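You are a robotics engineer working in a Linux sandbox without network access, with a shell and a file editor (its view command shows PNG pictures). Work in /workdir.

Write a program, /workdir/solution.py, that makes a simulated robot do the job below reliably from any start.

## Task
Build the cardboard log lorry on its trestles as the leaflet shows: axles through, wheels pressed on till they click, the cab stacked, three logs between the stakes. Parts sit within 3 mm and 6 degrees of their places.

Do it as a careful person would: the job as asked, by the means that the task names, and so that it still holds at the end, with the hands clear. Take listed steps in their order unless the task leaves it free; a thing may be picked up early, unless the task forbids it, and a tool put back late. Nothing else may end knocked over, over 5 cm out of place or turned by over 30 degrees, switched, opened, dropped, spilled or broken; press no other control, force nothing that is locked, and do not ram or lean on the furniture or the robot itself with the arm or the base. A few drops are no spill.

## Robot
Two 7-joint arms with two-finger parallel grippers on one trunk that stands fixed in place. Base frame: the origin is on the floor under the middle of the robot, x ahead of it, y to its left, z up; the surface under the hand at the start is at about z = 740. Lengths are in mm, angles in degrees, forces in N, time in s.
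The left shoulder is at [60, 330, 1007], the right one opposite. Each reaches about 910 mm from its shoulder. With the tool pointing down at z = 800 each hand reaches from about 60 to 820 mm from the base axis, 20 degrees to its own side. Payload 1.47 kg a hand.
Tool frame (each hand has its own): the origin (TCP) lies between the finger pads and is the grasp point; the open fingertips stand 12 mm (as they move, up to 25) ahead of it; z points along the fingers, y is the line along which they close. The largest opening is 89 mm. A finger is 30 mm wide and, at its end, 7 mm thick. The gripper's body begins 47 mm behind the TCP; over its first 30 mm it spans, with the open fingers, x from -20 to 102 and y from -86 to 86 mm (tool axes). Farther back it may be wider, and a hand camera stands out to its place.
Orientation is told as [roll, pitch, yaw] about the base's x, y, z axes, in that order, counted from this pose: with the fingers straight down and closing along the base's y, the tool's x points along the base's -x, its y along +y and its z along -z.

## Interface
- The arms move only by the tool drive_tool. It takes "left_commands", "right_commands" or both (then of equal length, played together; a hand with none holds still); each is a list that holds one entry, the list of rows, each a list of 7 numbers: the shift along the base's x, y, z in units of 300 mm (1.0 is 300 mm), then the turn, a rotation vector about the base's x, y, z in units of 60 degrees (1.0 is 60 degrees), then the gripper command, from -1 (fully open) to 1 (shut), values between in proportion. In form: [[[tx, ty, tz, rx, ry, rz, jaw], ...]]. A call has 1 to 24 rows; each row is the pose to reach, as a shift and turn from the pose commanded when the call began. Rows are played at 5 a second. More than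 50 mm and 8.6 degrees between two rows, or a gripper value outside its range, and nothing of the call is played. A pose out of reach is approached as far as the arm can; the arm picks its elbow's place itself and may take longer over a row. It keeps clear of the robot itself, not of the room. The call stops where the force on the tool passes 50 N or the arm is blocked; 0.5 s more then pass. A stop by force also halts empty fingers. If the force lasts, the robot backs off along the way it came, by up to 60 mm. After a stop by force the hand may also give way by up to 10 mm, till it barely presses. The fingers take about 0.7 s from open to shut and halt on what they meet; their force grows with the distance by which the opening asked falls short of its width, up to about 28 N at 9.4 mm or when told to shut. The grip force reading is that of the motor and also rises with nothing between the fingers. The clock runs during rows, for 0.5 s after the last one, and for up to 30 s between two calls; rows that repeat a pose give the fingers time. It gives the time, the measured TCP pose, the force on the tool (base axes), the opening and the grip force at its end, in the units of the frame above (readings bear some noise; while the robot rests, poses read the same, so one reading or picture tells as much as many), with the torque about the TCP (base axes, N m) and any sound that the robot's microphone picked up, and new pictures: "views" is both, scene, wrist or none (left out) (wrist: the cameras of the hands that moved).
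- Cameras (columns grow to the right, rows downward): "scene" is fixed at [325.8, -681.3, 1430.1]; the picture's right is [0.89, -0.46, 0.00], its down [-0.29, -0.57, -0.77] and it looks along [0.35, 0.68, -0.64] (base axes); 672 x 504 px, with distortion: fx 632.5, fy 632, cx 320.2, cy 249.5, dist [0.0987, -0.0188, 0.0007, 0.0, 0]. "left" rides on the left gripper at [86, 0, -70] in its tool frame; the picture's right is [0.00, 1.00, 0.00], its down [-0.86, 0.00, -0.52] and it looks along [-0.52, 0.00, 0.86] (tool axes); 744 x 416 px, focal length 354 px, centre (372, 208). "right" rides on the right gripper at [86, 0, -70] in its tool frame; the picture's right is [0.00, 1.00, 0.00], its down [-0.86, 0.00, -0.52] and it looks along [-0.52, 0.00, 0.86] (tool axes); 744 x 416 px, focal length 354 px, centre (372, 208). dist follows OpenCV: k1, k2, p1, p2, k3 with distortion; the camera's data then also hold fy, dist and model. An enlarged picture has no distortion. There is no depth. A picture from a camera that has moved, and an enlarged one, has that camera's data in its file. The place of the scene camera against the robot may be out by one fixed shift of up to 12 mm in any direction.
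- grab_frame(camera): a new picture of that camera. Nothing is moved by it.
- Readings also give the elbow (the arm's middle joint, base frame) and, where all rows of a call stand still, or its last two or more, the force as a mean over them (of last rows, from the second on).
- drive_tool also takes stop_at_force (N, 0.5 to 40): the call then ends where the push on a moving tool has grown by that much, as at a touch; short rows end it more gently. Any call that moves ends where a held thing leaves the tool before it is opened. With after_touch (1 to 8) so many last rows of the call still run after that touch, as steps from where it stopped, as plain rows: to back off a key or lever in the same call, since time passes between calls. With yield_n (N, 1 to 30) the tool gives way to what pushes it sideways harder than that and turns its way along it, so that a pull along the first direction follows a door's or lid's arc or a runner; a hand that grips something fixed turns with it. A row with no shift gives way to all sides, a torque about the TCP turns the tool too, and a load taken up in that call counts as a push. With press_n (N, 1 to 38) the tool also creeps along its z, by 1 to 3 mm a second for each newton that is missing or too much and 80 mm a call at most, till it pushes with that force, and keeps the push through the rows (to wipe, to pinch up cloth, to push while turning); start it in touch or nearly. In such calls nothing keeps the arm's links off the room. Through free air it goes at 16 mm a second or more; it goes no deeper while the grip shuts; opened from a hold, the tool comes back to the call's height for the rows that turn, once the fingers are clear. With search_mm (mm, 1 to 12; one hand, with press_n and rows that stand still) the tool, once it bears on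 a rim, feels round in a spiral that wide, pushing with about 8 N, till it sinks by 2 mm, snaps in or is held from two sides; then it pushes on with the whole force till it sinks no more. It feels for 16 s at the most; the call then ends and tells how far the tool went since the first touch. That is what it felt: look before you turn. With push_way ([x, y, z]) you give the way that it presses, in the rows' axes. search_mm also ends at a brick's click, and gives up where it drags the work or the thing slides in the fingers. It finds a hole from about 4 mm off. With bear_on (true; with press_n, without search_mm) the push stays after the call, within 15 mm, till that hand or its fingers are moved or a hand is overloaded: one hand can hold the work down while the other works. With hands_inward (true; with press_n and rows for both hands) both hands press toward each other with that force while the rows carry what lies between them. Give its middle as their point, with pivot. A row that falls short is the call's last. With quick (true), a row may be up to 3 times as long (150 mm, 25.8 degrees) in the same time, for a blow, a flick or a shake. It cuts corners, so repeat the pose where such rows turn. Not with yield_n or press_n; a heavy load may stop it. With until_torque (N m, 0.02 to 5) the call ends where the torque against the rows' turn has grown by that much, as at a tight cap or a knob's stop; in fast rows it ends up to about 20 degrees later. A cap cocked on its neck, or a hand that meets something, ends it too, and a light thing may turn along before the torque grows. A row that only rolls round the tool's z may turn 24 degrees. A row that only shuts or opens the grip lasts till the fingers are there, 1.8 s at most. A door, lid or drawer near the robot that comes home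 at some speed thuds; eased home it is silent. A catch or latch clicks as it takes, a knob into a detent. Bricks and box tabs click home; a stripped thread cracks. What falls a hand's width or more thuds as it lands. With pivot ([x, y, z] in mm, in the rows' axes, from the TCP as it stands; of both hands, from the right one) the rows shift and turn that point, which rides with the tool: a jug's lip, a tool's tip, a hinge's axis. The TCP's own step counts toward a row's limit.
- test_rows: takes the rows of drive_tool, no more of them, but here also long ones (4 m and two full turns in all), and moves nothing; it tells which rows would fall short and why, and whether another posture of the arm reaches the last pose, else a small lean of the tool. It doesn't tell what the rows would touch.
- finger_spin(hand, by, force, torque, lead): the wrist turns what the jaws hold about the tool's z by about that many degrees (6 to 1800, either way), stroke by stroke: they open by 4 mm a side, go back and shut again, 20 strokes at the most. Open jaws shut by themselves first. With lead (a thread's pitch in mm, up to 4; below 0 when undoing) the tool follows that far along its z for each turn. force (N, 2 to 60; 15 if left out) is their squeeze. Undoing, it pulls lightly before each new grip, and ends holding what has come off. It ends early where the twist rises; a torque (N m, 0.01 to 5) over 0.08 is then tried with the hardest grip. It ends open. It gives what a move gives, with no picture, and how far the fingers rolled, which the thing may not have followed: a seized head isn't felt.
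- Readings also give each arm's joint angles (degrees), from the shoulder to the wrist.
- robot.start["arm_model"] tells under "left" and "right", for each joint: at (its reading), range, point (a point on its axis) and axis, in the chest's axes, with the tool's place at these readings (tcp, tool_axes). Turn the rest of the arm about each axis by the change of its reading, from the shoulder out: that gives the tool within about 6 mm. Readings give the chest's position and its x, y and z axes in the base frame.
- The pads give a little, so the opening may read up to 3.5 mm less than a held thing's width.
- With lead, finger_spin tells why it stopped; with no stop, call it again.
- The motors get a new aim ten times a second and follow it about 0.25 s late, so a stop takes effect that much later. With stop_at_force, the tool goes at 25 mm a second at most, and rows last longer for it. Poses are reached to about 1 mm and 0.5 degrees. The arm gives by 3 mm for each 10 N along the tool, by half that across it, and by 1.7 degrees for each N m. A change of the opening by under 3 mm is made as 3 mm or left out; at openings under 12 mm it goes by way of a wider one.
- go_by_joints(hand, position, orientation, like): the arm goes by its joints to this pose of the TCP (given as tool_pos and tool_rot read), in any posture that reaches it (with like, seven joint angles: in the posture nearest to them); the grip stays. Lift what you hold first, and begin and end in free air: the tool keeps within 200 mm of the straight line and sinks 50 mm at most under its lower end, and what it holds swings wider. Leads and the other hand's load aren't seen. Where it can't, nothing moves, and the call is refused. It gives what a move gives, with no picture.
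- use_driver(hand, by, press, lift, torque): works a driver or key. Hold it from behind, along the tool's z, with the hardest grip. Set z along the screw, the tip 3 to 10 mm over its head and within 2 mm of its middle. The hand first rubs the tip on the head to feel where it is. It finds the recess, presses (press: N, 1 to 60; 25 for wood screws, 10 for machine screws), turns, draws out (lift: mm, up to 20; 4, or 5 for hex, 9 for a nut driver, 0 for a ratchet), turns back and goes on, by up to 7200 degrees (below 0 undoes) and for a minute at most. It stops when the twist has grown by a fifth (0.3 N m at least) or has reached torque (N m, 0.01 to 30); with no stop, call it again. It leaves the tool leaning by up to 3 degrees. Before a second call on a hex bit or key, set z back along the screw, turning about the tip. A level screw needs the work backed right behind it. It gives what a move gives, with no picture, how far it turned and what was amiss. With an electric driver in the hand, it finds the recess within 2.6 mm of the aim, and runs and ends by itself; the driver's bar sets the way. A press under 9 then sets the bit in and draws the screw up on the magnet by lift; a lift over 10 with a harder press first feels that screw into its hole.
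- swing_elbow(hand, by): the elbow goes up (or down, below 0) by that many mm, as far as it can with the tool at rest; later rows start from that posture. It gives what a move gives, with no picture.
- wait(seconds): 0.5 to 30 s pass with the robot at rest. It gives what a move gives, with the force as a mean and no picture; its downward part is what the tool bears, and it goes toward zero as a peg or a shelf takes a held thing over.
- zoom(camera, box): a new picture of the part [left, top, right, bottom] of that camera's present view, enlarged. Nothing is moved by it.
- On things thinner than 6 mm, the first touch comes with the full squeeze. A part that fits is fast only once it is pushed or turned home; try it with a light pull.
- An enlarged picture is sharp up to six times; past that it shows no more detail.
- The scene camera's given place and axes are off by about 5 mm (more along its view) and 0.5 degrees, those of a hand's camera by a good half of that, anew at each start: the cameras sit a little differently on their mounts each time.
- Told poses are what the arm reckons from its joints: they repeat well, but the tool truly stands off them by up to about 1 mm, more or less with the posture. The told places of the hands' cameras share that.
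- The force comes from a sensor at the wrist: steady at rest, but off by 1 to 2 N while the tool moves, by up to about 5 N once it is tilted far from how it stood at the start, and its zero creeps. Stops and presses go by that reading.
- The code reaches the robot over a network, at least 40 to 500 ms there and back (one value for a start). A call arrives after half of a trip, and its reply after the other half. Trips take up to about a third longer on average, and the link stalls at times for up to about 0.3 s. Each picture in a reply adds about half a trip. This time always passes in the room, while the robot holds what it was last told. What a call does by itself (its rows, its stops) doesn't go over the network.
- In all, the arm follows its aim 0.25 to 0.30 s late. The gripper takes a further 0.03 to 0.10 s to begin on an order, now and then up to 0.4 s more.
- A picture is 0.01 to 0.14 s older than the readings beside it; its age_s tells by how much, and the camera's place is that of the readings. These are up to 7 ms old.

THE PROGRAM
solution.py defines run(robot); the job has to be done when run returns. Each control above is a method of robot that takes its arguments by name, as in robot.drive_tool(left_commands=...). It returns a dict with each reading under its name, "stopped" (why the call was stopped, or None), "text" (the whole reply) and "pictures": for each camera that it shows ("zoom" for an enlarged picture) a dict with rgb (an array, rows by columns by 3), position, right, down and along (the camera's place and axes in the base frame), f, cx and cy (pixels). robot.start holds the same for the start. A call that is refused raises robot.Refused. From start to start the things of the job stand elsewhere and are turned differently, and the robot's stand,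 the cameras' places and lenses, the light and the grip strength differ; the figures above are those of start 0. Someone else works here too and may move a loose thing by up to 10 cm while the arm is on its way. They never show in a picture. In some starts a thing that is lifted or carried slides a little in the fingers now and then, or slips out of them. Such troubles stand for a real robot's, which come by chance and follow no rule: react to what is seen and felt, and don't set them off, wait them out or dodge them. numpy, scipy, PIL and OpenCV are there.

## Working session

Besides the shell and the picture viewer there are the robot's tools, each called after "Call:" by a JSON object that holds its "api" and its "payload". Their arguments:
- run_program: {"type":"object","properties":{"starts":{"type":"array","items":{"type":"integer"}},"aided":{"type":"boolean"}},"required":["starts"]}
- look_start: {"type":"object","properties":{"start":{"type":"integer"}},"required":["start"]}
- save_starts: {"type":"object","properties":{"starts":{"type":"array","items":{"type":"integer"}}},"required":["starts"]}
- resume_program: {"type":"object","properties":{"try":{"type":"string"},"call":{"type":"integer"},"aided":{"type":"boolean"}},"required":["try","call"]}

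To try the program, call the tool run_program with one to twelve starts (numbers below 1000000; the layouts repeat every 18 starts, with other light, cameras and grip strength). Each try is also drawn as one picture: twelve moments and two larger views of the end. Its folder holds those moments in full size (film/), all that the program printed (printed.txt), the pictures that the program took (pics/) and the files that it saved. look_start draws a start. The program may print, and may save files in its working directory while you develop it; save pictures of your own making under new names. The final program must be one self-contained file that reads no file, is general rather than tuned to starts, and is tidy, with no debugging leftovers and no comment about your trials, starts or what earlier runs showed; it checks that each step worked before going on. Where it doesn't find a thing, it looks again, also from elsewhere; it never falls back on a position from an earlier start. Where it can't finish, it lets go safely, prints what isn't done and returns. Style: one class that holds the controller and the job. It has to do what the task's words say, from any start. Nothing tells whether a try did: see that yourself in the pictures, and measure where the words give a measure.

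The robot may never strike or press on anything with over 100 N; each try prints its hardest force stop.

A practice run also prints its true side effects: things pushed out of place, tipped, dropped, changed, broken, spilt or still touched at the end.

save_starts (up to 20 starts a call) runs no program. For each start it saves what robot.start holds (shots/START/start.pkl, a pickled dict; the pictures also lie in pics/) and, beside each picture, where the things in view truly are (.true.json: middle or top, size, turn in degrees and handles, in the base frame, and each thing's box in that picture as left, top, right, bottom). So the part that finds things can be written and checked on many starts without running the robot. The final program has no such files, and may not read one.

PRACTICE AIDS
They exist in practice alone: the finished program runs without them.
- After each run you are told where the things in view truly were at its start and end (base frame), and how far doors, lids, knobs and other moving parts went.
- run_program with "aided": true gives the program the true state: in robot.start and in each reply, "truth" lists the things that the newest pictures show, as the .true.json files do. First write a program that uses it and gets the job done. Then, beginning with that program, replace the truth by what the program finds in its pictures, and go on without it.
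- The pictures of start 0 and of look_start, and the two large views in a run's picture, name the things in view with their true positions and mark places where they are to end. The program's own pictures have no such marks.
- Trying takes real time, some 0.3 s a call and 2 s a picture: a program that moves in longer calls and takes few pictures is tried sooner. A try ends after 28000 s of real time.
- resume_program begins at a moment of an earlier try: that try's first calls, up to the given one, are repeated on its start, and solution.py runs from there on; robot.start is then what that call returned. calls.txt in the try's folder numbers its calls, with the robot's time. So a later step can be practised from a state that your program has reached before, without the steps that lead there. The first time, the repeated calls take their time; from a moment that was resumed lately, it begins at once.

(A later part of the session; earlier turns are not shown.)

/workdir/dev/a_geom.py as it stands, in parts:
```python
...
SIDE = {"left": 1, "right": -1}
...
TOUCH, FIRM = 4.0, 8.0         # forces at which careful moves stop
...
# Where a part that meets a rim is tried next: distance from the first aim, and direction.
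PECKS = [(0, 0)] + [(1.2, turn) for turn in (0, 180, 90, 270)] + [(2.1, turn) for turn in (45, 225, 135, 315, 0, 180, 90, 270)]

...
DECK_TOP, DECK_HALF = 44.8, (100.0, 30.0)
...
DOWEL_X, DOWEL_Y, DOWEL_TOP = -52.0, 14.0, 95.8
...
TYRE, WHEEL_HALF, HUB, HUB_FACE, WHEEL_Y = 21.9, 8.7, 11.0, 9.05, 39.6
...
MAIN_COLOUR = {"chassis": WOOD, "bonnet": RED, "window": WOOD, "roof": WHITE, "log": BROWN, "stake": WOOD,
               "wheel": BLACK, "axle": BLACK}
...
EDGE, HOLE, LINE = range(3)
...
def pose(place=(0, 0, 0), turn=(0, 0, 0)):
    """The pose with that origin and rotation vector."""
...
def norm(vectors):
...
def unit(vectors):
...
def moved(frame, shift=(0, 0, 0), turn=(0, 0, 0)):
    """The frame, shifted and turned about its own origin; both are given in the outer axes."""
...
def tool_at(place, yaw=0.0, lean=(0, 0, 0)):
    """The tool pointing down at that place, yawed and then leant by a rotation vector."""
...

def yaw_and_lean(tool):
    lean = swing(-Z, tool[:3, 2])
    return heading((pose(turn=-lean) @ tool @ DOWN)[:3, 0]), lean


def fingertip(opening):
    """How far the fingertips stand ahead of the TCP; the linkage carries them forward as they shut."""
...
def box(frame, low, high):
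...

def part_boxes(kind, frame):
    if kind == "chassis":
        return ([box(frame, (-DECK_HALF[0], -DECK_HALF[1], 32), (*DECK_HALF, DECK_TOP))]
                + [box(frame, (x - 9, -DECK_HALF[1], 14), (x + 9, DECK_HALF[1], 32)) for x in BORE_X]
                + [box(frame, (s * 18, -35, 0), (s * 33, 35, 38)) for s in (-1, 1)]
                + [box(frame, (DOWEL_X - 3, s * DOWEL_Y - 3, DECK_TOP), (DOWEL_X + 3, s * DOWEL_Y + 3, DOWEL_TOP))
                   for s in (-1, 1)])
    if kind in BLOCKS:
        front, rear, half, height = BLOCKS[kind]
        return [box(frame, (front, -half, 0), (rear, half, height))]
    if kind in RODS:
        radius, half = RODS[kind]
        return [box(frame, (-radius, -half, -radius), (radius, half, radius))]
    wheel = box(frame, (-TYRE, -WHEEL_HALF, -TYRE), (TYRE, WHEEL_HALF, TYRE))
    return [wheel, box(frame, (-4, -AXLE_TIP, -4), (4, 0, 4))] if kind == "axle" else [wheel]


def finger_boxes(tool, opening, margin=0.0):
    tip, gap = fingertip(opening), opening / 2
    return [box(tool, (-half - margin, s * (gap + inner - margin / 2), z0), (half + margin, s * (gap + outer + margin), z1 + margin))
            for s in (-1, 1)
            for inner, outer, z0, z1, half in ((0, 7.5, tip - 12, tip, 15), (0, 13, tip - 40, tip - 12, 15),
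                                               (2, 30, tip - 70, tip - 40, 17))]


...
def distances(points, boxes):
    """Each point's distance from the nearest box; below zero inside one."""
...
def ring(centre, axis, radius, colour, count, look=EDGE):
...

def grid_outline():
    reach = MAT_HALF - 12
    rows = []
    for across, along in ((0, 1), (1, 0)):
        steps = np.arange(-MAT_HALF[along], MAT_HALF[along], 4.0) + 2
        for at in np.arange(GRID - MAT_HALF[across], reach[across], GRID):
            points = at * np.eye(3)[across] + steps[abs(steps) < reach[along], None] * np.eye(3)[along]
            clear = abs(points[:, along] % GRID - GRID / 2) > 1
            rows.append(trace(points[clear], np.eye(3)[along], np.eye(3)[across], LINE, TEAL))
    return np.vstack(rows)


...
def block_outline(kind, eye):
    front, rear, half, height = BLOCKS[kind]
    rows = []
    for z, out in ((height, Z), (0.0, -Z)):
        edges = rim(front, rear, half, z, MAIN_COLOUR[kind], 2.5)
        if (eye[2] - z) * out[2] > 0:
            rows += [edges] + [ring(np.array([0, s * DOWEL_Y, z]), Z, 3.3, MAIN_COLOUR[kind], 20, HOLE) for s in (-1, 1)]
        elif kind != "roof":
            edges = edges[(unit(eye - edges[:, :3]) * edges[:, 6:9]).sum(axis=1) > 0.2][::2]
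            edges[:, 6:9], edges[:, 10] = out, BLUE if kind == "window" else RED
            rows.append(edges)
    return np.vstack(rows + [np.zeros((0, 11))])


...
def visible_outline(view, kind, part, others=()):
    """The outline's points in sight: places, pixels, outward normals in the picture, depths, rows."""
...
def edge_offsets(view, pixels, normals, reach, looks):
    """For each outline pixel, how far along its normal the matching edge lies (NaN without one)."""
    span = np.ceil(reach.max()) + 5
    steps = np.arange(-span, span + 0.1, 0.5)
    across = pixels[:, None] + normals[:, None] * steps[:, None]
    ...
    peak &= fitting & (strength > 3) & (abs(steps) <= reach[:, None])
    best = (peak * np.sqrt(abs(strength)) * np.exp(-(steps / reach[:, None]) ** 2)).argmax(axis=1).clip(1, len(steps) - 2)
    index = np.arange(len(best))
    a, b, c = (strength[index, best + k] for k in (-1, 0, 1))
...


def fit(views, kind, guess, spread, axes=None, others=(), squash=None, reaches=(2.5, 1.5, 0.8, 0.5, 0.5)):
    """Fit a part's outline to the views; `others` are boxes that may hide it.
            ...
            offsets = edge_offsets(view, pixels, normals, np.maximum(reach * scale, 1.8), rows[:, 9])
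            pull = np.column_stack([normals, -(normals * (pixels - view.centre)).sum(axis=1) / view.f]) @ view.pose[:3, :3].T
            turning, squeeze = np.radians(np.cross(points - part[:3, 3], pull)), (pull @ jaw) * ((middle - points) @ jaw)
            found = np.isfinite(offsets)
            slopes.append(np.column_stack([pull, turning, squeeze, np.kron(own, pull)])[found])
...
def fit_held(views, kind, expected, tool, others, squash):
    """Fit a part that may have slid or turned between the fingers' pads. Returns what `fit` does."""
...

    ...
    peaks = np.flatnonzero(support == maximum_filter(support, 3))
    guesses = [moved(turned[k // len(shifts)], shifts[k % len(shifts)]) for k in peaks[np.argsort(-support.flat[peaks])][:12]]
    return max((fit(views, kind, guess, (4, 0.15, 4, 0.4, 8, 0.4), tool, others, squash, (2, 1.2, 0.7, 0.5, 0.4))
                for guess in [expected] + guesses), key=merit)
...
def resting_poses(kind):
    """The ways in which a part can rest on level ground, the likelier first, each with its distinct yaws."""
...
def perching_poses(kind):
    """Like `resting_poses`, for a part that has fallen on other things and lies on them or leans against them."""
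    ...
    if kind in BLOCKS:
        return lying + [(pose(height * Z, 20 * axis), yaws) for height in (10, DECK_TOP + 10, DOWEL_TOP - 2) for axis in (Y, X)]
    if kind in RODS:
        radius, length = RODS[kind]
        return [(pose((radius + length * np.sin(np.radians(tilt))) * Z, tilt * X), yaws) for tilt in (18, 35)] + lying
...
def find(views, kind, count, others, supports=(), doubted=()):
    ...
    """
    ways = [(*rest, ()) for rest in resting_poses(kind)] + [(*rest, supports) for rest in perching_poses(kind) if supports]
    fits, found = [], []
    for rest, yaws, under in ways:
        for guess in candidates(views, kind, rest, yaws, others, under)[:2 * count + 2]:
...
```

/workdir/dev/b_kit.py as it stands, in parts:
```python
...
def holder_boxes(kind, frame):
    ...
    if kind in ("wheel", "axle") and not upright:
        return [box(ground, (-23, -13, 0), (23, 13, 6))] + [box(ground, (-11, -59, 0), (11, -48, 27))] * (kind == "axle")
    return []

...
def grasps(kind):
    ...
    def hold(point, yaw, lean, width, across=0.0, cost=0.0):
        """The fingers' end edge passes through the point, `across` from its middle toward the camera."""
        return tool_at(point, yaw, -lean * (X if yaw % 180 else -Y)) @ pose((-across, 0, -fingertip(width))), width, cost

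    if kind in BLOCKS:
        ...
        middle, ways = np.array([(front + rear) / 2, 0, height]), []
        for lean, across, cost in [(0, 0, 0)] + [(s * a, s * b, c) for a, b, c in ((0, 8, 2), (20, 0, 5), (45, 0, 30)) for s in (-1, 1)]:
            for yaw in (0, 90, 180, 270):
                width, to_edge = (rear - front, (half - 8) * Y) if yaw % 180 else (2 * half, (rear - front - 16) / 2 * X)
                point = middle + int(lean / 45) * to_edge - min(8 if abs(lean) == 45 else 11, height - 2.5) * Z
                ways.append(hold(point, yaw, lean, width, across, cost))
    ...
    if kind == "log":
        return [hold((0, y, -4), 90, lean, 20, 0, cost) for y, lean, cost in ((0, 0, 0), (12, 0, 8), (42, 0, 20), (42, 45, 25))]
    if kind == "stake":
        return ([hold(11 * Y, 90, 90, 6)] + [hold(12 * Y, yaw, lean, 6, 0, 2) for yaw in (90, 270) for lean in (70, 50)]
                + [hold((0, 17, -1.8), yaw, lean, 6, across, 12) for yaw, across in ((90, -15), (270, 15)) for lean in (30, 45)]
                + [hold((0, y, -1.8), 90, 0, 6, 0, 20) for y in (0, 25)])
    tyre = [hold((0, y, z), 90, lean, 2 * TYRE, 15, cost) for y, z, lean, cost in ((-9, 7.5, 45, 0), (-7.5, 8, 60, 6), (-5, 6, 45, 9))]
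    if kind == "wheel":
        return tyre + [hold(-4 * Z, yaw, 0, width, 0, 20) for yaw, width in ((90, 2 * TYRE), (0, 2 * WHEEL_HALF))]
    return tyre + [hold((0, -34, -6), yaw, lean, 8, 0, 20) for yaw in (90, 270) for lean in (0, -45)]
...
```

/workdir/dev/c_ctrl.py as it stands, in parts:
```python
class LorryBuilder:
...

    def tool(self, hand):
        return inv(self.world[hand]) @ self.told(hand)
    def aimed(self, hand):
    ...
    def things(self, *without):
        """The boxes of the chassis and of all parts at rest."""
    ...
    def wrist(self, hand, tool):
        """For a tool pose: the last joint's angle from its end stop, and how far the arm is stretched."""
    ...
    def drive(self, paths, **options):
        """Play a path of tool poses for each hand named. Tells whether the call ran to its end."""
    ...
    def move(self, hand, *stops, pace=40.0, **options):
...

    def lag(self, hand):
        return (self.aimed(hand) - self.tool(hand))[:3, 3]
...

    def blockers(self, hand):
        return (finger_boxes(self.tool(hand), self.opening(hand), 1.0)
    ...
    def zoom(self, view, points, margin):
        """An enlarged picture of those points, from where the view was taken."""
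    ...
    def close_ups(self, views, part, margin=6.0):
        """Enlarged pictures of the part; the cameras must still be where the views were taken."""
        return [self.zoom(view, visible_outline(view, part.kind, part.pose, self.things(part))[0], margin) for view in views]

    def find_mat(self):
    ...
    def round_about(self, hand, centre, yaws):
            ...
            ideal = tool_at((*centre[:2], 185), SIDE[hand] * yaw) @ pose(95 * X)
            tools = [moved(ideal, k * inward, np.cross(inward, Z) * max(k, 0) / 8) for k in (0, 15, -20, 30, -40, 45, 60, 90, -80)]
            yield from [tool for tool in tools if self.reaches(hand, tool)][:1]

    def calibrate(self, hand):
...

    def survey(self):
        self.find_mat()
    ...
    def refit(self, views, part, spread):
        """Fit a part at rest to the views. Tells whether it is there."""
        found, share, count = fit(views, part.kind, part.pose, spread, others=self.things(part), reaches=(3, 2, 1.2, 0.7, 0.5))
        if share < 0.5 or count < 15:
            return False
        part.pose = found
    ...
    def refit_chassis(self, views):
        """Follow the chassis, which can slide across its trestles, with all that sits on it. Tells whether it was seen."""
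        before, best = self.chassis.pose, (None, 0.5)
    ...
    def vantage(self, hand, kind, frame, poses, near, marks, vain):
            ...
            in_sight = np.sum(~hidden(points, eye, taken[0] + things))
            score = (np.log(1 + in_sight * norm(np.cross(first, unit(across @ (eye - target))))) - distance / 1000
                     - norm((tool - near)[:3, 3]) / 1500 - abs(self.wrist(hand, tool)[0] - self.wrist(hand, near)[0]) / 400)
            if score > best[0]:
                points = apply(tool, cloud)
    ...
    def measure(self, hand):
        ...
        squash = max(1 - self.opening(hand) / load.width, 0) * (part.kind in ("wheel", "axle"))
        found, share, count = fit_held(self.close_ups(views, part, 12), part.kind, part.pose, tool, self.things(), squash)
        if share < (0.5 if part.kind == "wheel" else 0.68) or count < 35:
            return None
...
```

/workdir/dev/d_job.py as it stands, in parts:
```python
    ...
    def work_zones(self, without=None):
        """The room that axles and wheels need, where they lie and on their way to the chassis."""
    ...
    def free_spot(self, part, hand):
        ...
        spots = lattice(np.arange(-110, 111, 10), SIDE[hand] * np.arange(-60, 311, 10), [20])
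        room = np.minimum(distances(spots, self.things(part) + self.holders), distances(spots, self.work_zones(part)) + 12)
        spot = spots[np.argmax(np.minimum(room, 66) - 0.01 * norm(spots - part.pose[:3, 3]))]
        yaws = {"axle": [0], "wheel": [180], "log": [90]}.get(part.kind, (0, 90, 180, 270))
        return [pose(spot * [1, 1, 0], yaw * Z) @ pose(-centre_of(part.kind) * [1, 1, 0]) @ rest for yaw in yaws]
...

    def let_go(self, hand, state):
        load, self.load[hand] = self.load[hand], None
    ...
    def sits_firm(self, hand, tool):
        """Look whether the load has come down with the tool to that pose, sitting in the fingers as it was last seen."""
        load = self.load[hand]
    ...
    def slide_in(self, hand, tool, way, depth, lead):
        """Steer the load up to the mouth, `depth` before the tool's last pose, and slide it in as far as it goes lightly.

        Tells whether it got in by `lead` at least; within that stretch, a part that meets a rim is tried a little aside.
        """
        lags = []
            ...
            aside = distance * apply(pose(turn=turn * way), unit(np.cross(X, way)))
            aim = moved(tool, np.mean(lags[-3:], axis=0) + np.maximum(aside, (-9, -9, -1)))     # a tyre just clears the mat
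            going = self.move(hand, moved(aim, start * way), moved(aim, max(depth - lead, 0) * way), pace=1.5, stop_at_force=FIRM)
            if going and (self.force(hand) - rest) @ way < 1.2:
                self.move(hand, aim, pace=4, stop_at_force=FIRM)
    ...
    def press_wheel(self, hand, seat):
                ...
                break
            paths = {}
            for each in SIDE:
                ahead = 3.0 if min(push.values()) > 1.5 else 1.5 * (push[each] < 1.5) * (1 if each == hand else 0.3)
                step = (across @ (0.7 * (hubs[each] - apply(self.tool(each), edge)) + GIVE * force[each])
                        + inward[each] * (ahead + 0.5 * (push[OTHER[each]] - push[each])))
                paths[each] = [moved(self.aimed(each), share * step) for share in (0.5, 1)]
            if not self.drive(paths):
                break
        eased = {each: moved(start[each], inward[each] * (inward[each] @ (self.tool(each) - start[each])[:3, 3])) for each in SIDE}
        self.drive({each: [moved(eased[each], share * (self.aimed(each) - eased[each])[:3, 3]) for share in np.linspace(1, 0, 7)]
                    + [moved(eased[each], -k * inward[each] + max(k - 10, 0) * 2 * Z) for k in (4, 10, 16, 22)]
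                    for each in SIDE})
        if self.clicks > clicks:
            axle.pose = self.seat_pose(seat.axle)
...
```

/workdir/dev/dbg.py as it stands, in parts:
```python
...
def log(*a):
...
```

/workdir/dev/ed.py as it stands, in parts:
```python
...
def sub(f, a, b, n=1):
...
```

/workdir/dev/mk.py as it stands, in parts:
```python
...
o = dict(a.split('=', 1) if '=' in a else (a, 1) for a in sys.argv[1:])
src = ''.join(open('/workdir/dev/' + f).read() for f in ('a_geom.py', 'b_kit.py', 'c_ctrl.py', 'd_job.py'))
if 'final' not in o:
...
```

```bash
cd /workdir/dev; mkdir -p bak25; cp a_geom.py b_kit.py c_ctrl.py d_job.py bak25/; cat > e26.py <<'E'
from ed import *
A, B, C, D = 'a_geom.py', 'b_kit.py', 'c_ctrl.py', 'd_job.py'
sub(A, '''PECKS = [(0, 0)] + [(1.2, turn) for turn in (0, 180, 90, 270)] + [(2.1, turn) for turn in (45, 225, 135, 315, 0, 180, 90, 270)]''',
'''PECKS = ([(0, 0)] + [(1.2, turn) for turn in (0, 180, 90, 270)]
         + [(2.1, turn) for turn in (45, 225, 135, 315, 0, 180, 90, 270)])''')
sub(A, '''    return [box(tool, (-half - margin, s * (gap + inner - margin / 2), z0), (half + margin, s * (gap + outer + margin), z1 + margin))
''', '''    return [box(tool, (-half - margin, s * (gap + inner - margin / 2), z0),
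                (half + margin, s * (gap + outer + margin), z1 + margin))
''')
sub(A, '''            rows += [edges] + [ring(np.array([0, s * DOWEL_Y, z]), Z, 3.3, MAIN_COLOUR[kind], 20, HOLE) for s in (-1, 1)]
''', '''            rows.append(edges)
            rows += [ring(np.array([0, s * DOWEL_Y, z]), Z, 3.3, MAIN_COLOUR[kind], 20, HOLE) for s in (-1, 1)]
''')
sub(A, '''    best = (peak * np.sqrt(abs(strength)) * np.exp(-(steps / reach[:, None]) ** 2)).argmax(axis=1).clip(1, len(steps) - 2)
''', '''    nearness = np.exp(-(steps / reach[:, None]) ** 2)
    best = (peak * np.sqrt(abs(strength)) * nearness).argmax(axis=1).clip(1, len(steps) - 2)
''')
sub(A, '''            pull = np.column_stack([normals, -(normals * (pixels - view.centre)).sum(axis=1) / view.f]) @ view.pose[:3, :3].T
            turning, squeeze = np.radians(np.cross(points - part[:3, 3], pull)), (pull @ jaw) * ((middle - points) @ jaw)
''', '''            outlying = (normals * (pixels - view.centre)).sum(axis=1) / view.f
            pull = np.column_stack([normals, -outlying]) @ view.pose[:3, :3].T
            turning = np.radians(np.cross(points - part[:3, 3], pull))
            squeeze = (pull @ jaw) * ((middle - points) @ jaw)
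''')
sub(A, '''    guesses = [moved(turned[k // len(shifts)], shifts[k % len(shifts)]) for k in peaks[np.argsort(-support.flat[peaks])][:12]]
''', '''    peaks = peaks[np.argsort(-support.flat[peaks])][:12]
    guesses = [moved(turned[k // len(shifts)], shifts[k % len(shifts)]) for k in peaks]
''')
sub(A, '''        return lying + [(pose(height * Z, 20 * axis), yaws) for height in (10, DECK_TOP + 10, DOWEL_TOP - 2) for axis in (Y, X)]
''', '''        return lying + [(pose(height * Z, 20 * axis), yaws)
                        for height in (10, DECK_TOP + 10, DOWEL_TOP - 2) for axis in (Y, X)]
''')
sub(A, '''    ways = [(*rest, ()) for rest in resting_poses(kind)] + [(*rest, supports) for rest in perching_poses(kind) if supports]
''', '''    ways = [(*rest, ()) for rest in resting_poses(kind)]
    ways += [(*rest, supports) for rest in perching_poses(kind) if supports]
''')
sub(B, '''        return [box(ground, (-23, -13, 0), (23, 13, 6))] + [box(ground, (-11, -59, 0), (11, -48, 27))] * (kind == "axle")
''', '''        chocks, prop = box(ground, (-23, -13, 0), (23, 13, 6)), box(ground, (-11, -59, 0), (11, -48, 27))
        return [chocks, prop] if kind == "axle" else [chocks]
''')
sub(B, '''        return tool_at(point, yaw, -lean * (X if yaw % 180 else -Y)) @ pose((-across, 0, -fingertip(width))), width, cost
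''', '''        tool = tool_at(point, yaw, -lean * (X if yaw % 180 else -Y))
        return tool @ pose((-across, 0, -fingertip(width))), width, cost
''')
sub(B, '''        for lean, across, cost in [(0, 0, 0)] + [(s * a, s * b, c) for a, b, c in ((0, 8, 2), (20, 0, 5), (45, 0, 30)) for s in (-1, 1)]:
            for yaw in (0, 90, 180, 270):
                width, to_edge = (rear - front, (half - 8) * Y) if yaw % 180 else (2 * half, (rear - front - 16) / 2 * X)
''', '''        for lean, across, cost in ((0, 0, 0), (0, -8, 2), (0, 8, 2), (-20, 0, 5), (20, 0, 5), (-45, 0, 30), (45, 0, 30)):
            for yaw in (0, 90, 180, 270):
                width = rear - front if yaw % 180 else 2 * half
                to_edge = (half - 8) * Y if yaw % 180 else (rear - front - 16) / 2 * X
'''.replace("for lean, across, cost in ((0, 0, 0), (0, -8, 2), (0, 8, 2), (-20, 0, 5), (20, 0, 5), (-45, 0, 30), (45, 0, 30)):",
            "for lean, across, cost in ((0, 0, 0), (0, -8, 2), (0, 8, 2), (-20, 0, 5), (20, 0, 5),\n                                   (-45, 0, 30), (45, 0, 30)):"))
sub(B, '''        return [hold((0, y, -4), 90, lean, 20, 0, cost) for y, lean, cost in ((0, 0, 0), (12, 0, 8), (42, 0, 20), (42, 45, 25))]
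''', '''        return [hold((0, y, -4), 90, lean, 20, 0, cost)
                for y, lean, cost in ((0, 0, 0), (12, 0, 8), (42, 0, 20), (42, 45, 25))]
''')
sub(B, '''                + [hold((0, 17, -1.8), yaw, lean, 6, across, 12) for yaw, across in ((90, -15), (270, 15)) for lean in (30, 45)]
''', '''                + [hold((0, 17, -1.8), yaw, lean, 6, across, 12)
                   for yaw, across in ((90, -15), (270, 15)) for lean in (30, 45)]
''')
sub(B, '''    tyre = [hold((0, y, z), 90, lean, 2 * TYRE, 15, cost) for y, z, lean, cost in ((-9, 7.5, 45, 0), (-7.5, 8, 60, 6), (-5, 6, 45, 9))]
''', '''    tyre = [hold((0, y, z), 90, lean, 2 * TYRE, 15, cost)
            for y, z, lean, cost in ((-9, 7.5, 45, 0), (-7.5, 8, 60, 6), (-5, 6, 45, 9))]
''')
sub(C, '''        return [self.zoom(view, visible_outline(view, part.kind, part.pose, self.things(part))[0], margin) for view in views]
''', '''        others = self.things(part)
        return [self.zoom(view, visible_outline(view, part.kind, part.pose, others)[0], margin) for view in views]
''')
sub(C, '''            tools = [moved(ideal, k * inward, np.cross(inward, Z) * max(k, 0) / 8) for k in (0, 15, -20, 30, -40, 45, 60, 90, -80)]
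''', '''            tools = [moved(ideal, k * inward, np.cross(inward, Z) * max(k, 0) / 8)
                     for k in (0, 15, -20, 30, -40, 45, 60, 90, -80)]
''')
sub(C, '''        found, share, count = fit(views, part.kind, part.pose, spread, others=self.things(part), reaches=(3, 2, 1.2, 0.7, 0.5))
''', '''        found, share, count = fit(views, part.kind, part.pose, spread, others=self.things(part),
                                  reaches=(3, 2, 1.2, 0.7, 0.5))
''')
sub(C, '''"""Follow the chassis, which can slide across its trestles, with all that sits on it. Tells whether it was seen."""''',
       '''"""Follow the chassis, which can slide on its trestles, with all that sits on it. Tells whether it was seen."""''')
sub(C, '''            score = (np.log(1 + in_sight * norm(np.cross(first, unit(across @ (eye - target))))) - distance / 1000
                     - norm((tool - near)[:3, 3]) / 1500 - abs(self.wrist(hand, tool)[0] - self.wrist(hand, near)[0]) / 400)
''', '''            parallax = norm(np.cross(first, unit(across @ (eye - target))))
            score = (np.log(1 + in_sight * parallax) - distance / 1000 - norm((tool - near)[:3, 3]) / 1500
                     - abs(self.wrist(hand, tool)[0] - self.wrist(hand, near)[0]) / 400)
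''')
sub(C, '''        found, share, count = fit_held(self.close_ups(views, part, 12), part.kind, part.pose, tool, self.things(), squash)
''', '''        close_ups = self.close_ups(views, part, 12)
        found, share, count = fit_held(close_ups, part.kind, part.pose, tool, self.things(), squash)
''')
sub(D, '''        room = np.minimum(distances(spots, self.things(part) + self.holders), distances(spots, self.work_zones(part)) + 12)
''', '''        room = np.minimum(distances(spots, self.things(part) + self.holders),
                          distances(spots, self.work_zones(part)) + 12)
''')
sub(D, '''"""Look whether the load has come down with the tool to that pose, sitting in the fingers as it was last seen."""''',
       '''"""Look whether the load came down with the tool to that pose, sitting in the fingers as it was last seen."""''')
sub(D, '''        """Steer the load up to the mouth, `depth` before the tool's last pose, and slide it in as far as it goes lightly.

        Tells whether it got in by `lead` at least; within that stretch, a part that meets a rim is tried a little aside.
''', '''        """Steer the load to the mouth, `depth` before the tool's last pose, and slide it in as far as it goes lightly.

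        Tells whether it got in by `lead` at least; in that stretch, a part that meets a rim is tried a little aside.
''')
sub(D, '''            aim = moved(tool, np.mean(lags[-3:], axis=0) + np.maximum(aside, (-9, -9, -1)))     # a tyre just clears the mat
            going = self.move(hand, moved(aim, start * way), moved(aim, max(depth - lead, 0) * way), pace=1.5, stop_at_force=FIRM)
''', '''            aside[2] = max(aside[2], -1)                                                       # a tyre just clears the mat
            aim = moved(tool, np.mean(lags[-3:], axis=0) + aside)
            going = self.move(hand, moved(aim, start * way), moved(aim, max(depth - lead, 0) * way),
                              pace=1.5, stop_at_force=FIRM)
'''.replace('-1)                                                       #', '-1)                                                   #'))
sub(D, '''        eased = {each: moved(start[each], inward[each] * (inward[each] @ (self.tool(each) - start[each])[:3, 3])) for each in SIDE}
        self.drive({each: [moved(eased[each], share * (self.aimed(each) - eased[each])[:3, 3]) for share in np.linspace(1, 0, 7)]
                    + [moved(eased[each], -k * inward[each] + max(k - 10, 0) * 2 * Z) for k in (4, 10, 16, 22)]
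                    for each in SIDE})
''', '''        paths = {}
        for each in SIDE:                                              # ease the push off evenly, then draw back
            eased = moved(start[each], inward[each] * (inward[each] @ (self.tool(each) - start[each])[:3, 3]))
            paths[each] = [moved(eased, share * (self.aimed(each) - eased)[:3, 3]) for share in np.linspace(1, 0, 7)]
            paths[each] += [moved(eased, -k * inward[each] + max(k - 10, 0) * 2 * Z) for k in (4, 10, 16, 22)]
        self.drive(paths)
''')
def doc(f, head, text):
    s = open(f).read(); i = s.index(head); j = s.index(':\n', i) + 2
    ind = ' ' * (i - s.rfind('\n', 0, i) - 1 + 4)
    open(f, 'w').write(s[:j] + ind + '"""' + text + '"""\n' + s[j:])
doc(A, 'def yaw_and_lean(', 'The reverse of `tool_at`.')
doc(A, 'def part_boxes(', 'The room that a part takes; the chassis comes with its trestles and dowels.')
doc(A, 'def grid_outline(', "The mat's printed lines, without their crossings.")
doc(C, 'def tool(', "The tool's pose on the mat, as that arm reckons it.")
doc(C, 'def blockers(', "The boxes of both hands that may hide things from this hand's camera.")
doc(C, 'def lag(', 'How far the commanded place lies from the tool.')
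doc(C, 'def survey(', 'Find the mat, calibrate both cameras on it, and find the chassis and the parts.')
doc(D, 'def let_go(', 'Open the fingers just enough to free the load, and note where it then lies.')
E
python e26.py; python mk.py final; awk 'length > 120 {print FILENAME":"FNR": "$0}' a_geom.py b_kit.py c_ctrl.py d_job.py; cat /tmp/after.txt /tmp/before.txt
python - <<'E'
import numpy as np
def load(d):
    g = {}
    exec(open(d + 'a_geom.py').read() + open(d + 'b_kit.py').read(), g); return g
a, b = load('/workdir/dev/'), load('/workdir/dev/bak25/')
for k in a['KIT']:
    assert all(np.allclose(x[0], y[0]) and x[1:] == y[1:] for x, y in zip(a['grasps'](k), b['grasps'](k))) and len(a['grasps'](k)) == len(b['grasps'](k)), k
    assert np.allclose(a['outline'](k, np.array([50., 60, 100])), b['outline'](k, np.array([50., 60, 100])))
print('same', a['PECKS'] == b['PECKS'])
E
```

```text
1713 lines
same Truecat: /tmp/before.txt: No such file or directory
```

```bash
cd /workdir/dev; python mk.py
```

```text
1867 lines
```

Call:
{"api": "run_program", "payload": {"starts": [43,44,45,46,47,48]}}

```text
start 43: the program ran to its end; ended at 636 s after 444 calls; force stops 0; side effects: lorry axle1 broken; picture: runs/027_start43/film.png
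truly, at the start (base frame, mm): wheel axle middle [559.0, 247.0, 770.0], turned -93.0 degrees; wheel axle middle [634.0, 247.0, 770.0], turned -93.0 degrees; bonnet middle [596.0, -179.0, 759.0], turned 159.0 degrees; window block middle [639.0, -62.0, 758.0], turned -169.0 degrees; cab roof middle [469.0, -225.0, 760.0], turned -90.0 degrees; stake middle [487.0, -80.0, 773.0], turned -90.0 degrees; stake middle [487.0, -124.0, 773.0], turned -90.0 degrees; stake middle [443.0, -80.0, 773.0], turned -90.0 degrees; stake middle [443.0, -124.0, 773.0], turned -90.0 degrees; log middle [467.0, 345.0, 761.0], turned -90.0 degrees; log middle [467.0, 280.0, 761.0], turned -90.0 degrees; log middle [467.0, 215.0, 761.0], turned -90.0 degrees; wheel middle [559.0, -114.0, 770.0], turned 145.0 degrees; wheel middle [634.0, -114.0, 770.0], turned 145.0 degrees; lorry chassis middle [564.0, 45.0, 803.0], turned -90.0 degrees; lorry board middle [539.0, 45.0, 763.0], turned -90.0 degrees
truly, at the end (base frame, mm): wheel axle middle [626.0, 45.0, 771.0], turned -180.0 degrees; wheel axle middle [502.0, 45.0, 770.0], turned -180.0 degrees; bonnet middle [501.0, 45.0, 804.0], turned -90.0 degrees; window block middle [512.0, 45.0, 825.0], turned 90.0 degrees; cab roof middle [513.0, 45.0, 839.0], turned -88.0 degrees; stake middle [569.0, 69.0, 807.0], turned -81.0 degrees; stake middle [636.0, 70.0, 807.0], turned -76.0 degrees; stake middle [569.0, 22.0, 807.0], turned -92.0 degrees; stake middle [637.0, 21.0, 807.0], turned -89.0 degrees; log middle [603.0, 45.0, 820.0], turned -90.0 degrees; log middle [603.0, 55.0, 802.0], turned -90.0 degrees; log middle [603.0, 34.0, 802.0], turned -90.0 degrees; wheel middle [503.0, 5.0, 770.0], turned -180.0 degrees; wheel middle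 [627.0, 6.0, 771.0], turned -180.0 degrees; lorry chassis middle [565.0, 45.0, 803.0], turned -90.0 degrees; lorry board middle [539.0, 45.0, 763.0], turned -90.0 degrees
The lorry is built.

start 44: the program ran to its end; ended at 638 s after 438 calls; force stops 0; side effects: none; picture: runs/027_start44/film.png
truly, at the start (base frame, mm): wheel axle middle [559.0, 247.0, 770.0], turned -91.0 degrees; wheel axle middle [634.0, 247.0, 770.0], turned -91.0 degrees; bonnet middle [647.0, -54.0, 759.0], turned -71.0 degrees; window block middle [397.0, -229.0, 758.0], turned 82.0 degrees; cab roof middle [469.0, -225.0, 760.0], turned -90.0 degrees; stake middle [487.0, -80.0, 773.0], turned -90.0 degrees; stake middle [487.0, -124.0, 773.0], turned -90.0 degrees; stake middle [443.0, -80.0, 773.0], turned -90.0 degrees; stake middle [443.0, -124.0, 773.0], turned -90.0 degrees; log middle [467.0, 345.0, 761.0], turned -90.0 degrees; log middle [467.0, 280.0, 761.0], turned -90.0 degrees; log middle [467.0, 215.0, 761.0], turned -90.0 degrees; wheel middle [559.0, -114.0, 770.0], turned 97.0 degrees; wheel middle [634.0, -114.0, 770.0], turned 97.0 degrees; lorry chassis middle [564.0, 45.0, 803.0], turned -90.0 degrees; lorry board middle [539.0, 45.0, 763.0], turned -90.0 degrees
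truly, at the end (base frame, mm): wheel axle middle [626.0, 44.0, 771.0], turned -1.0 degrees; wheel axle middle [502.0, 46.0, 771.0], turned 180.0 degrees; bonnet middle [500.0, 46.0, 804.0], turned -90.0 degrees; window block middle [512.0, 46.0, 825.0], turned 91.0 degrees; cab roof middle [511.0, 46.0, 839.0], turned -90.0 degrees; stake middle [568.0, 69.0, 807.0], turned -83.0 degrees; stake middle [636.0, 68.0, 807.0], turned -79.0 degrees; stake middle [567.0, 21.0, 807.0], turned -97.0 degrees; stake middle [635.0, 20.0, 807.0], turned -90.0 degrees; log middle [601.0, 44.0, 820.0], turned -90.0 degrees; log middle [601.0, 54.0, 803.0], turned -91.0 degrees; log middle [602.0, 34.0, 802.0], turned -91.0 degrees; wheel middle [501.0, 7.0, 771.0], turned 180.0 degrees; wheel middle [625.0, 5.0, 771.0], turned 179.0 degrees; lorry chassis middle [564.0, 45.0, 803.0], turned -90.0 degrees; lorry board middle [539.0, 45.0, 763.0], turned -90.0 degrees
The lorry is built.

start 45: the program ran to its end; ended at 702 s after 486 calls; force stops 0; side effects: none; picture: runs/027_start45/film.png
truly, at the start (base frame, mm): wheel axle middle [609.0, 197.0, 770.0], turned -91.0 degrees; wheel axle middle [684.0, 197.0, 770.0], turned -91.0 degrees; bonnet middle [680.0, -94.0, 759.0], turned 154.0 degrees; window block middle [460.0, -33.0, 758.0], turned 83.0 degrees; cab roof middle [519.0, -275.0, 760.0], turned -90.0 degrees; stake middle [537.0, -130.0, 773.0], turned -90.0 degrees; stake middle [537.0, -174.0, 773.0], turned -90.0 degrees; stake middle [493.0, -130.0, 773.0], turned -90.0 degrees; stake middle [493.0, -174.0, 773.0], turned -90.0 degrees; log middle [517.0, 295.0, 761.0], turned -90.0 degrees; log middle [517.0, 230.0, 761.0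], turned -90.0 degrees; log middle [517.0, 165.0, 761.0], turned -90.0 degrees; wheel middle [609.0, -164.0, 770.0], turned 78.0 degrees; wheel middle [684.0, -164.0, 770.0], turned 78.0 degrees; lorry chassis middle [614.0, -5.0, 803.0], turned -90.0 degrees; lorry board middle [589.0, -5.0, 763.0], turned -90.0 degrees
truly, at the end (base frame, mm): wheel axle middle [675.0, -5.0, 771.0], turned 0.0 degrees; wheel axle middle [552.0, -5.0, 771.0], turned 0.0 degrees; bonnet middle [550.0, -5.0, 804.0], turned -90.0 degrees; window block middle [561.0, -5.0, 825.0], turned 90.0 degrees; cab roof middle [562.0, -5.0, 839.0], turned -90.0 degrees; stake middle [617.0, 19.0, 807.0], turned -82.0 degrees; stake middle [686.0, 19.0, 807.0], turned -80.0 degrees; stake middle [618.0, -29.0, 807.0], turned -91.0 degrees; stake middle [685.0, -29.0, 807.0], turned -78.0 degrees; log middle [652.0, 5.0, 802.0], turned -90.0 degrees; log middle [652.0, -15.0, 802.0], turned -90.0 degrees; log middle [651.0, -5.0, 820.0], turned 90.0 degrees; wheel middle [552.0, -45.0, 771.0], turned 0.0 degrees; wheel middle [676.0, -45.0, 771.0], turned 0.0 degrees; lorry chassis middle [613.0, -5.0, 803.0], turned -90.0 degrees; lorry board middle [589.0, -5.0, 763.0], turned -90.0 degrees
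The lorry is built.

start 46: the program ran to its end; ended at 681 s after 436 calls; force stops 0; side effects: none; picture: runs/027_start46/film.png
truly, at the start (base frame, mm): wheel axle middle [609.0, 247.0, 770.0], turned -92.0 degrees; wheel axle middle [684.0, 247.0, 770.0], turned -92.0 degrees; bonnet middle [664.0, -180.0, 759.0], turned -144.0 degrees; window block middle [583.0, -183.0, 758.0], turned -99.0 degrees; cab roof middle [519.0, -225.0, 760.0], turned -90.0 degrees; stake middle [537.0, -80.0, 773.0], turned -90.0 degrees; stake middle [537.0, -124.0, 773.0], turned -90.0 degrees; stake middle [493.0, -80.0, 773.0], turned -90.0 degrees; stake middle [493.0, -124.0, 773.0], turned -90.0 degrees; log middle [517.0, 345.0, 761.0], turned -90.0 degrees; log middle [517.0, 280.0, 761.0], turned -90.0 degrees; log middle [517.0, 215.0, 761.0], turned -90.0 degrees; wheel middle [609.0, -114.0, 770.0], turned 122.0 degrees; wheel middle [684.0, -114.0, 770.0], turned 122.0 degrees; lorry chassis middle [614.0, 45.0, 803.0], turned -90.0 degrees; lorry board middle [589.0, 45.0, 763.0], turned -90.0 degrees
truly, at the end (base frame, mm): wheel axle middle [676.0, 44.0, 771.0], turned 0.0 degrees; wheel axle middle [552.0, 44.0, 771.0], turned 180.0 degrees; bonnet middle [550.0, 45.0, 804.0], turned -90.0 degrees; window block middle [562.0, 44.0, 825.0], turned -91.0 degrees; cab roof middle [562.0, 45.0, 839.0], turned -90.0 degrees; stake middle [618.0, 69.0, 807.0], turned -82.0 degrees; stake middle [686.0, 68.0, 807.0], turned -79.0 degrees; stake middle [618.0, 21.0, 807.0], turned -92.0 degrees; stake middle [686.0, 21.0, 807.0], turned -78.0 degrees; log middle [653.0, 44.0, 820.0], turned -90.0 degrees; log middle [653.0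, 53.0, 802.0], turned -90.0 degrees; log middle [652.0, 34.0, 802.0], turned -90.0 degrees; wheel middle [552.0, 5.0, 771.0], turned 0.0 degrees; wheel middle [676.0, 5.0, 771.0], turned 180.0 degrees; lorry chassis middle [614.0, 45.0, 803.0], turned -90.0 degrees; lorry board middle [589.0, 45.0, 763.0], turned -90.0 degrees
The lorry is built.

start 47: the program ran to its end; ended at 566 s after 436 calls; force stops 0; side effects: none; picture: runs/027_start47/film.png
truly, at the start (base frame, mm): wheel axle middle [559.0, 197.0, 770.0], turned -93.0 degrees; wheel axle middle [634.0, 197.0, 770.0], turned -93.0 degrees; bonnet middle [638.0, -238.0, 759.0], turned -52.0 degrees; window block middle [539.0, -275.0, 758.0], turned -90.0 degrees; cab roof middle [469.0, -275.0, 760.0], turned -90.0 degrees; stake middle [487.0, -130.0, 773.0], turned -90.0 degrees; stake middle [487.0, -174.0, 773.0], turned -90.0 degrees; stake middle [443.0, -130.0, 773.0], turned -90.0 degrees; stake middle [443.0, -174.0, 773.0], turned -90.0 degrees; log middle [467.0, 295.0, 761.0], turned -90.0 degrees; log middle [467.0, 230.0, 761.0], turned -90.0 degrees; log middle [467.0, 165.0, 761.0], turned -90.0 degrees; wheel middle [559.0, -164.0, 770.0], turned 134.0 degrees; wheel middle [634.0, -164.0, 770.0], turned 134.0 degrees; lorry chassis middle [564.0, -5.0, 803.0], turned -90.0 degrees; lorry board middle [539.0, -5.0, 763.0], turned -90.0 degrees
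truly, at the end (base frame, mm): wheel axle middle [626.0, -4.0, 771.0], turned 0.0 degrees; wheel axle middle [502.0, -5.0, 771.0], turned 0.0 degrees; bonnet middle [501.0, -4.0, 804.0], turned -91.0 degrees; window block middle [513.0, -5.0, 825.0], turned -91.0 degrees; cab roof middle [513.0, -5.0, 839.0], turned -91.0 degrees; stake middle [568.0, 19.0, 807.0], turned -81.0 degrees; stake middle [637.0, 20.0, 807.0], turned -81.0 degrees; stake middle [568.0, -28.0, 807.0], turned -90.0 degrees; stake middle [636.0, -28.0, 807.0], turned -80.0 degrees; log middle [603.0, -5.0, 820.0], turned -89.0 degrees; log middle [602.0, 4.0, 803.0], turned -89.0 degrees; log middle [602.0, -15.0, 802.0], turned -89.0 degrees; wheel middle [502.0, -44.0, 771.0], turned 0.0 degrees; wheel middle [627.0, -44.0, 771.0], turned -180.0 degrees; lorry chassis middle [564.0, -4.0, 803.0], turned -90.0 degrees; lorry board middle [539.0, -5.0, 763.0], turned -90.0 degrees
The lorry is built.

start 48: the program ran to its end; ended at 746 s after 467 calls; force stops 0; side effects: none; picture: runs/027_start48/film.png
truly, at the start (base frame, mm): wheel axle middle [659.0, 247.0, 770.0], turned -93.0 degrees; wheel axle middle [734.0, 247.0, 770.0], turned -93.0 degrees; bonnet middle [745.0, -212.0, 759.0], turned 69.0 degrees; window block middle [640.0, -169.0, 758.0], turned -44.0 degrees; cab roof middle [569.0, -225.0, 760.0], turned -90.0 degrees; stake middle [587.0, -80.0, 773.0], turned -90.0 degrees; stake middle [587.0, -124.0, 773.0], turned -90.0 degrees; stake middle [543.0, -80.0, 773.0], turned -90.0 degrees; stake middle [543.0, -124.0, 773.0], turned -90.0 degrees; log middle [567.0, 345.0, 761.0], turned -90.0 degrees; log middle [567.0, 280.0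, 761.0], turned -90.0 degrees; log middle [567.0, 215.0, 761.0], turned -90.0 degrees; wheel middle [659.0, -114.0, 770.0], turned 138.0 degrees; wheel middle [734.0, -114.0, 770.0], turned 138.0 degrees; lorry chassis middle [664.0, 45.0, 803.0], turned -90.0 degrees; lorry board middle [639.0, 45.0, 763.0], turned -90.0 degrees
truly, at the end (base frame, mm): wheel axle middle [726.0, 45.0, 771.0], turned 0.0 degrees; wheel axle middle [602.0, 45.0, 771.0], turned 180.0 degrees; bonnet middle [599.0, 45.0, 804.0], turned -90.0 degrees; window block middle [612.0, 45.0, 825.0], turned -90.0 degrees; cab roof middle [612.0, 46.0, 839.0], turned -90.0 degrees; stake middle [667.0, 69.0, 807.0], turned -79.0 degrees; stake middle [668.0, 20.0, 807.0], turned -90.0 degrees; stake middle [736.0, 69.0, 807.0], turned 10.0 degrees; stake middle [736.0, 20.0, 807.0], turned -90.0 degrees; log middle [702.0, 43.0, 820.0], turned -90.0 degrees; log middle [703.0, 53.0, 802.0], turned -90.0 degrees; log middle [702.0, 33.0, 802.0], turned -90.0 degrees; wheel middle [726.0, 6.0, 771.0], turned 180.0 degrees; lorry chassis middle [664.0, 45.0, 803.0], turned -90.0 degrees; lorry board middle [639.0, 45.0, 763.0], turned -90.0 degrees
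The lorry is built.
```

```bash
cd /workdir/dev; W=600 ./ev.sh 027; grep -a -n "heard\|crack" ../runs/027_start43/log.txt | cut -c1-230; grep -l "broken" ../runs/*/* 2>/dev/null | head; ls ../runs/027_start43 | grep -v "^f[0-9]\|pkl"
```

```text
== 027_start43

21 # front axle: 21 set_aside bonnet[ 52.8 -235. 0.1] plan(right 0.8 w56 room | 28 put_back right | 33 set_aside window[ 100. -107.4 -0.4] plan(right 0.4 w52 ro | 40 put_back right | 

== 027_start44

22 # front axle: 22 set_aside bonnet[118.5 -94.8 -0.3] plan(right 0.2 w68 roo | 29 put_back right | 

== 027_start45

20 # front axle: 20 set_aside bonnet[ 86. -99.8 -0.3] plan(right 0.9 w68 room | 27 put_back right | 
347 # log 1: 356 heard: thud | 356 = insert False | 356 give_up left log 1 | 356 put_back left | 358 search log [-18.96 99.13 79.48] | 358 look_round left [-18.96 99.13] | 367 = look_round list4 | 
420 # log 3: 431 = insert False | 431 give_up left log 3 | 437 look_round left [62.48 -0.41 71.84] | 444 = look_round list2 | 444 search log [ 8.99 39.46 67.64] | 444 look_round left [ 8.99 39.46] | 454 = look_round list4 | 

== 027_start46

21 # front axle: 21 set_aside bonnet[ 82. -234.8 -0. ] plan(right 0.6 w56 roo | 28 put_back right | 

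== 027_start47

20 # front axle: 20 set_aside bonnet[ 107.9 -226.1 -0.3] plan(right 0.6 w68 r | 27 put_back right | 

== 027_start48

20 # front axle: 20 set_aside window[ 1. -214. -0.1] plan(right 0.8 w40 room  | 27 put_back right | 
63 # rear axle: 71 = insert False | 71 give_up left rear axle | 71 put_back left | 73 search axle [ 52.75 194.75 48.9 ] | 73 look_round left [ 40. 194.75] | 83 = look_round list4 | 90 put_back left | 

80:[  51  115.0]   >L1 [ 94.98 259.34  35.34] y90 l45 err [ 0.46 -0.18  0.27] F [-0.4 -0.2  0.7] w 36.3 g 17.4 j -4 43 -11 -135   heard: crack
225:[ 145  252.9]   >L2 [-36.77  74.37  33.88] y91 l35 err [ 3.32 12.07 -0.66] F [-0.72 16.9   1.47] w 0.0 g 22.2 j 30 21 -16 -129   heard: snap
226:[ 145  252.9]   >R2 [-37.07 -74.14  36.45] y-91 l34 err [  2.63 -12.87  -1.07] F [ -0.  -17.    1.1] w 0.0 g 22.3 j 24 24 4 -116   heard: snap
294:[ 186  307.4]   >L2 [87.49 73.15 35.3 ] y91 l35 err [ 4.24 18.68 -0.41] F [-0.84 20.1   0.86] w 0.0 g 22.2 j 15 37 -4 -117   heard: snap
295:[ 186  307.4]   >R2 [ 87.52 -74.97  36.77] y-91 l33 err [  4.16 -16.44  -0.72] F [ -1.93 -20.1    2.19] w 0.0 g 21.9 j 23 41 -4 -107   heard: snap
calls.txt
film
film.png
log.txt
pics
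printed.txt
solution.py
```

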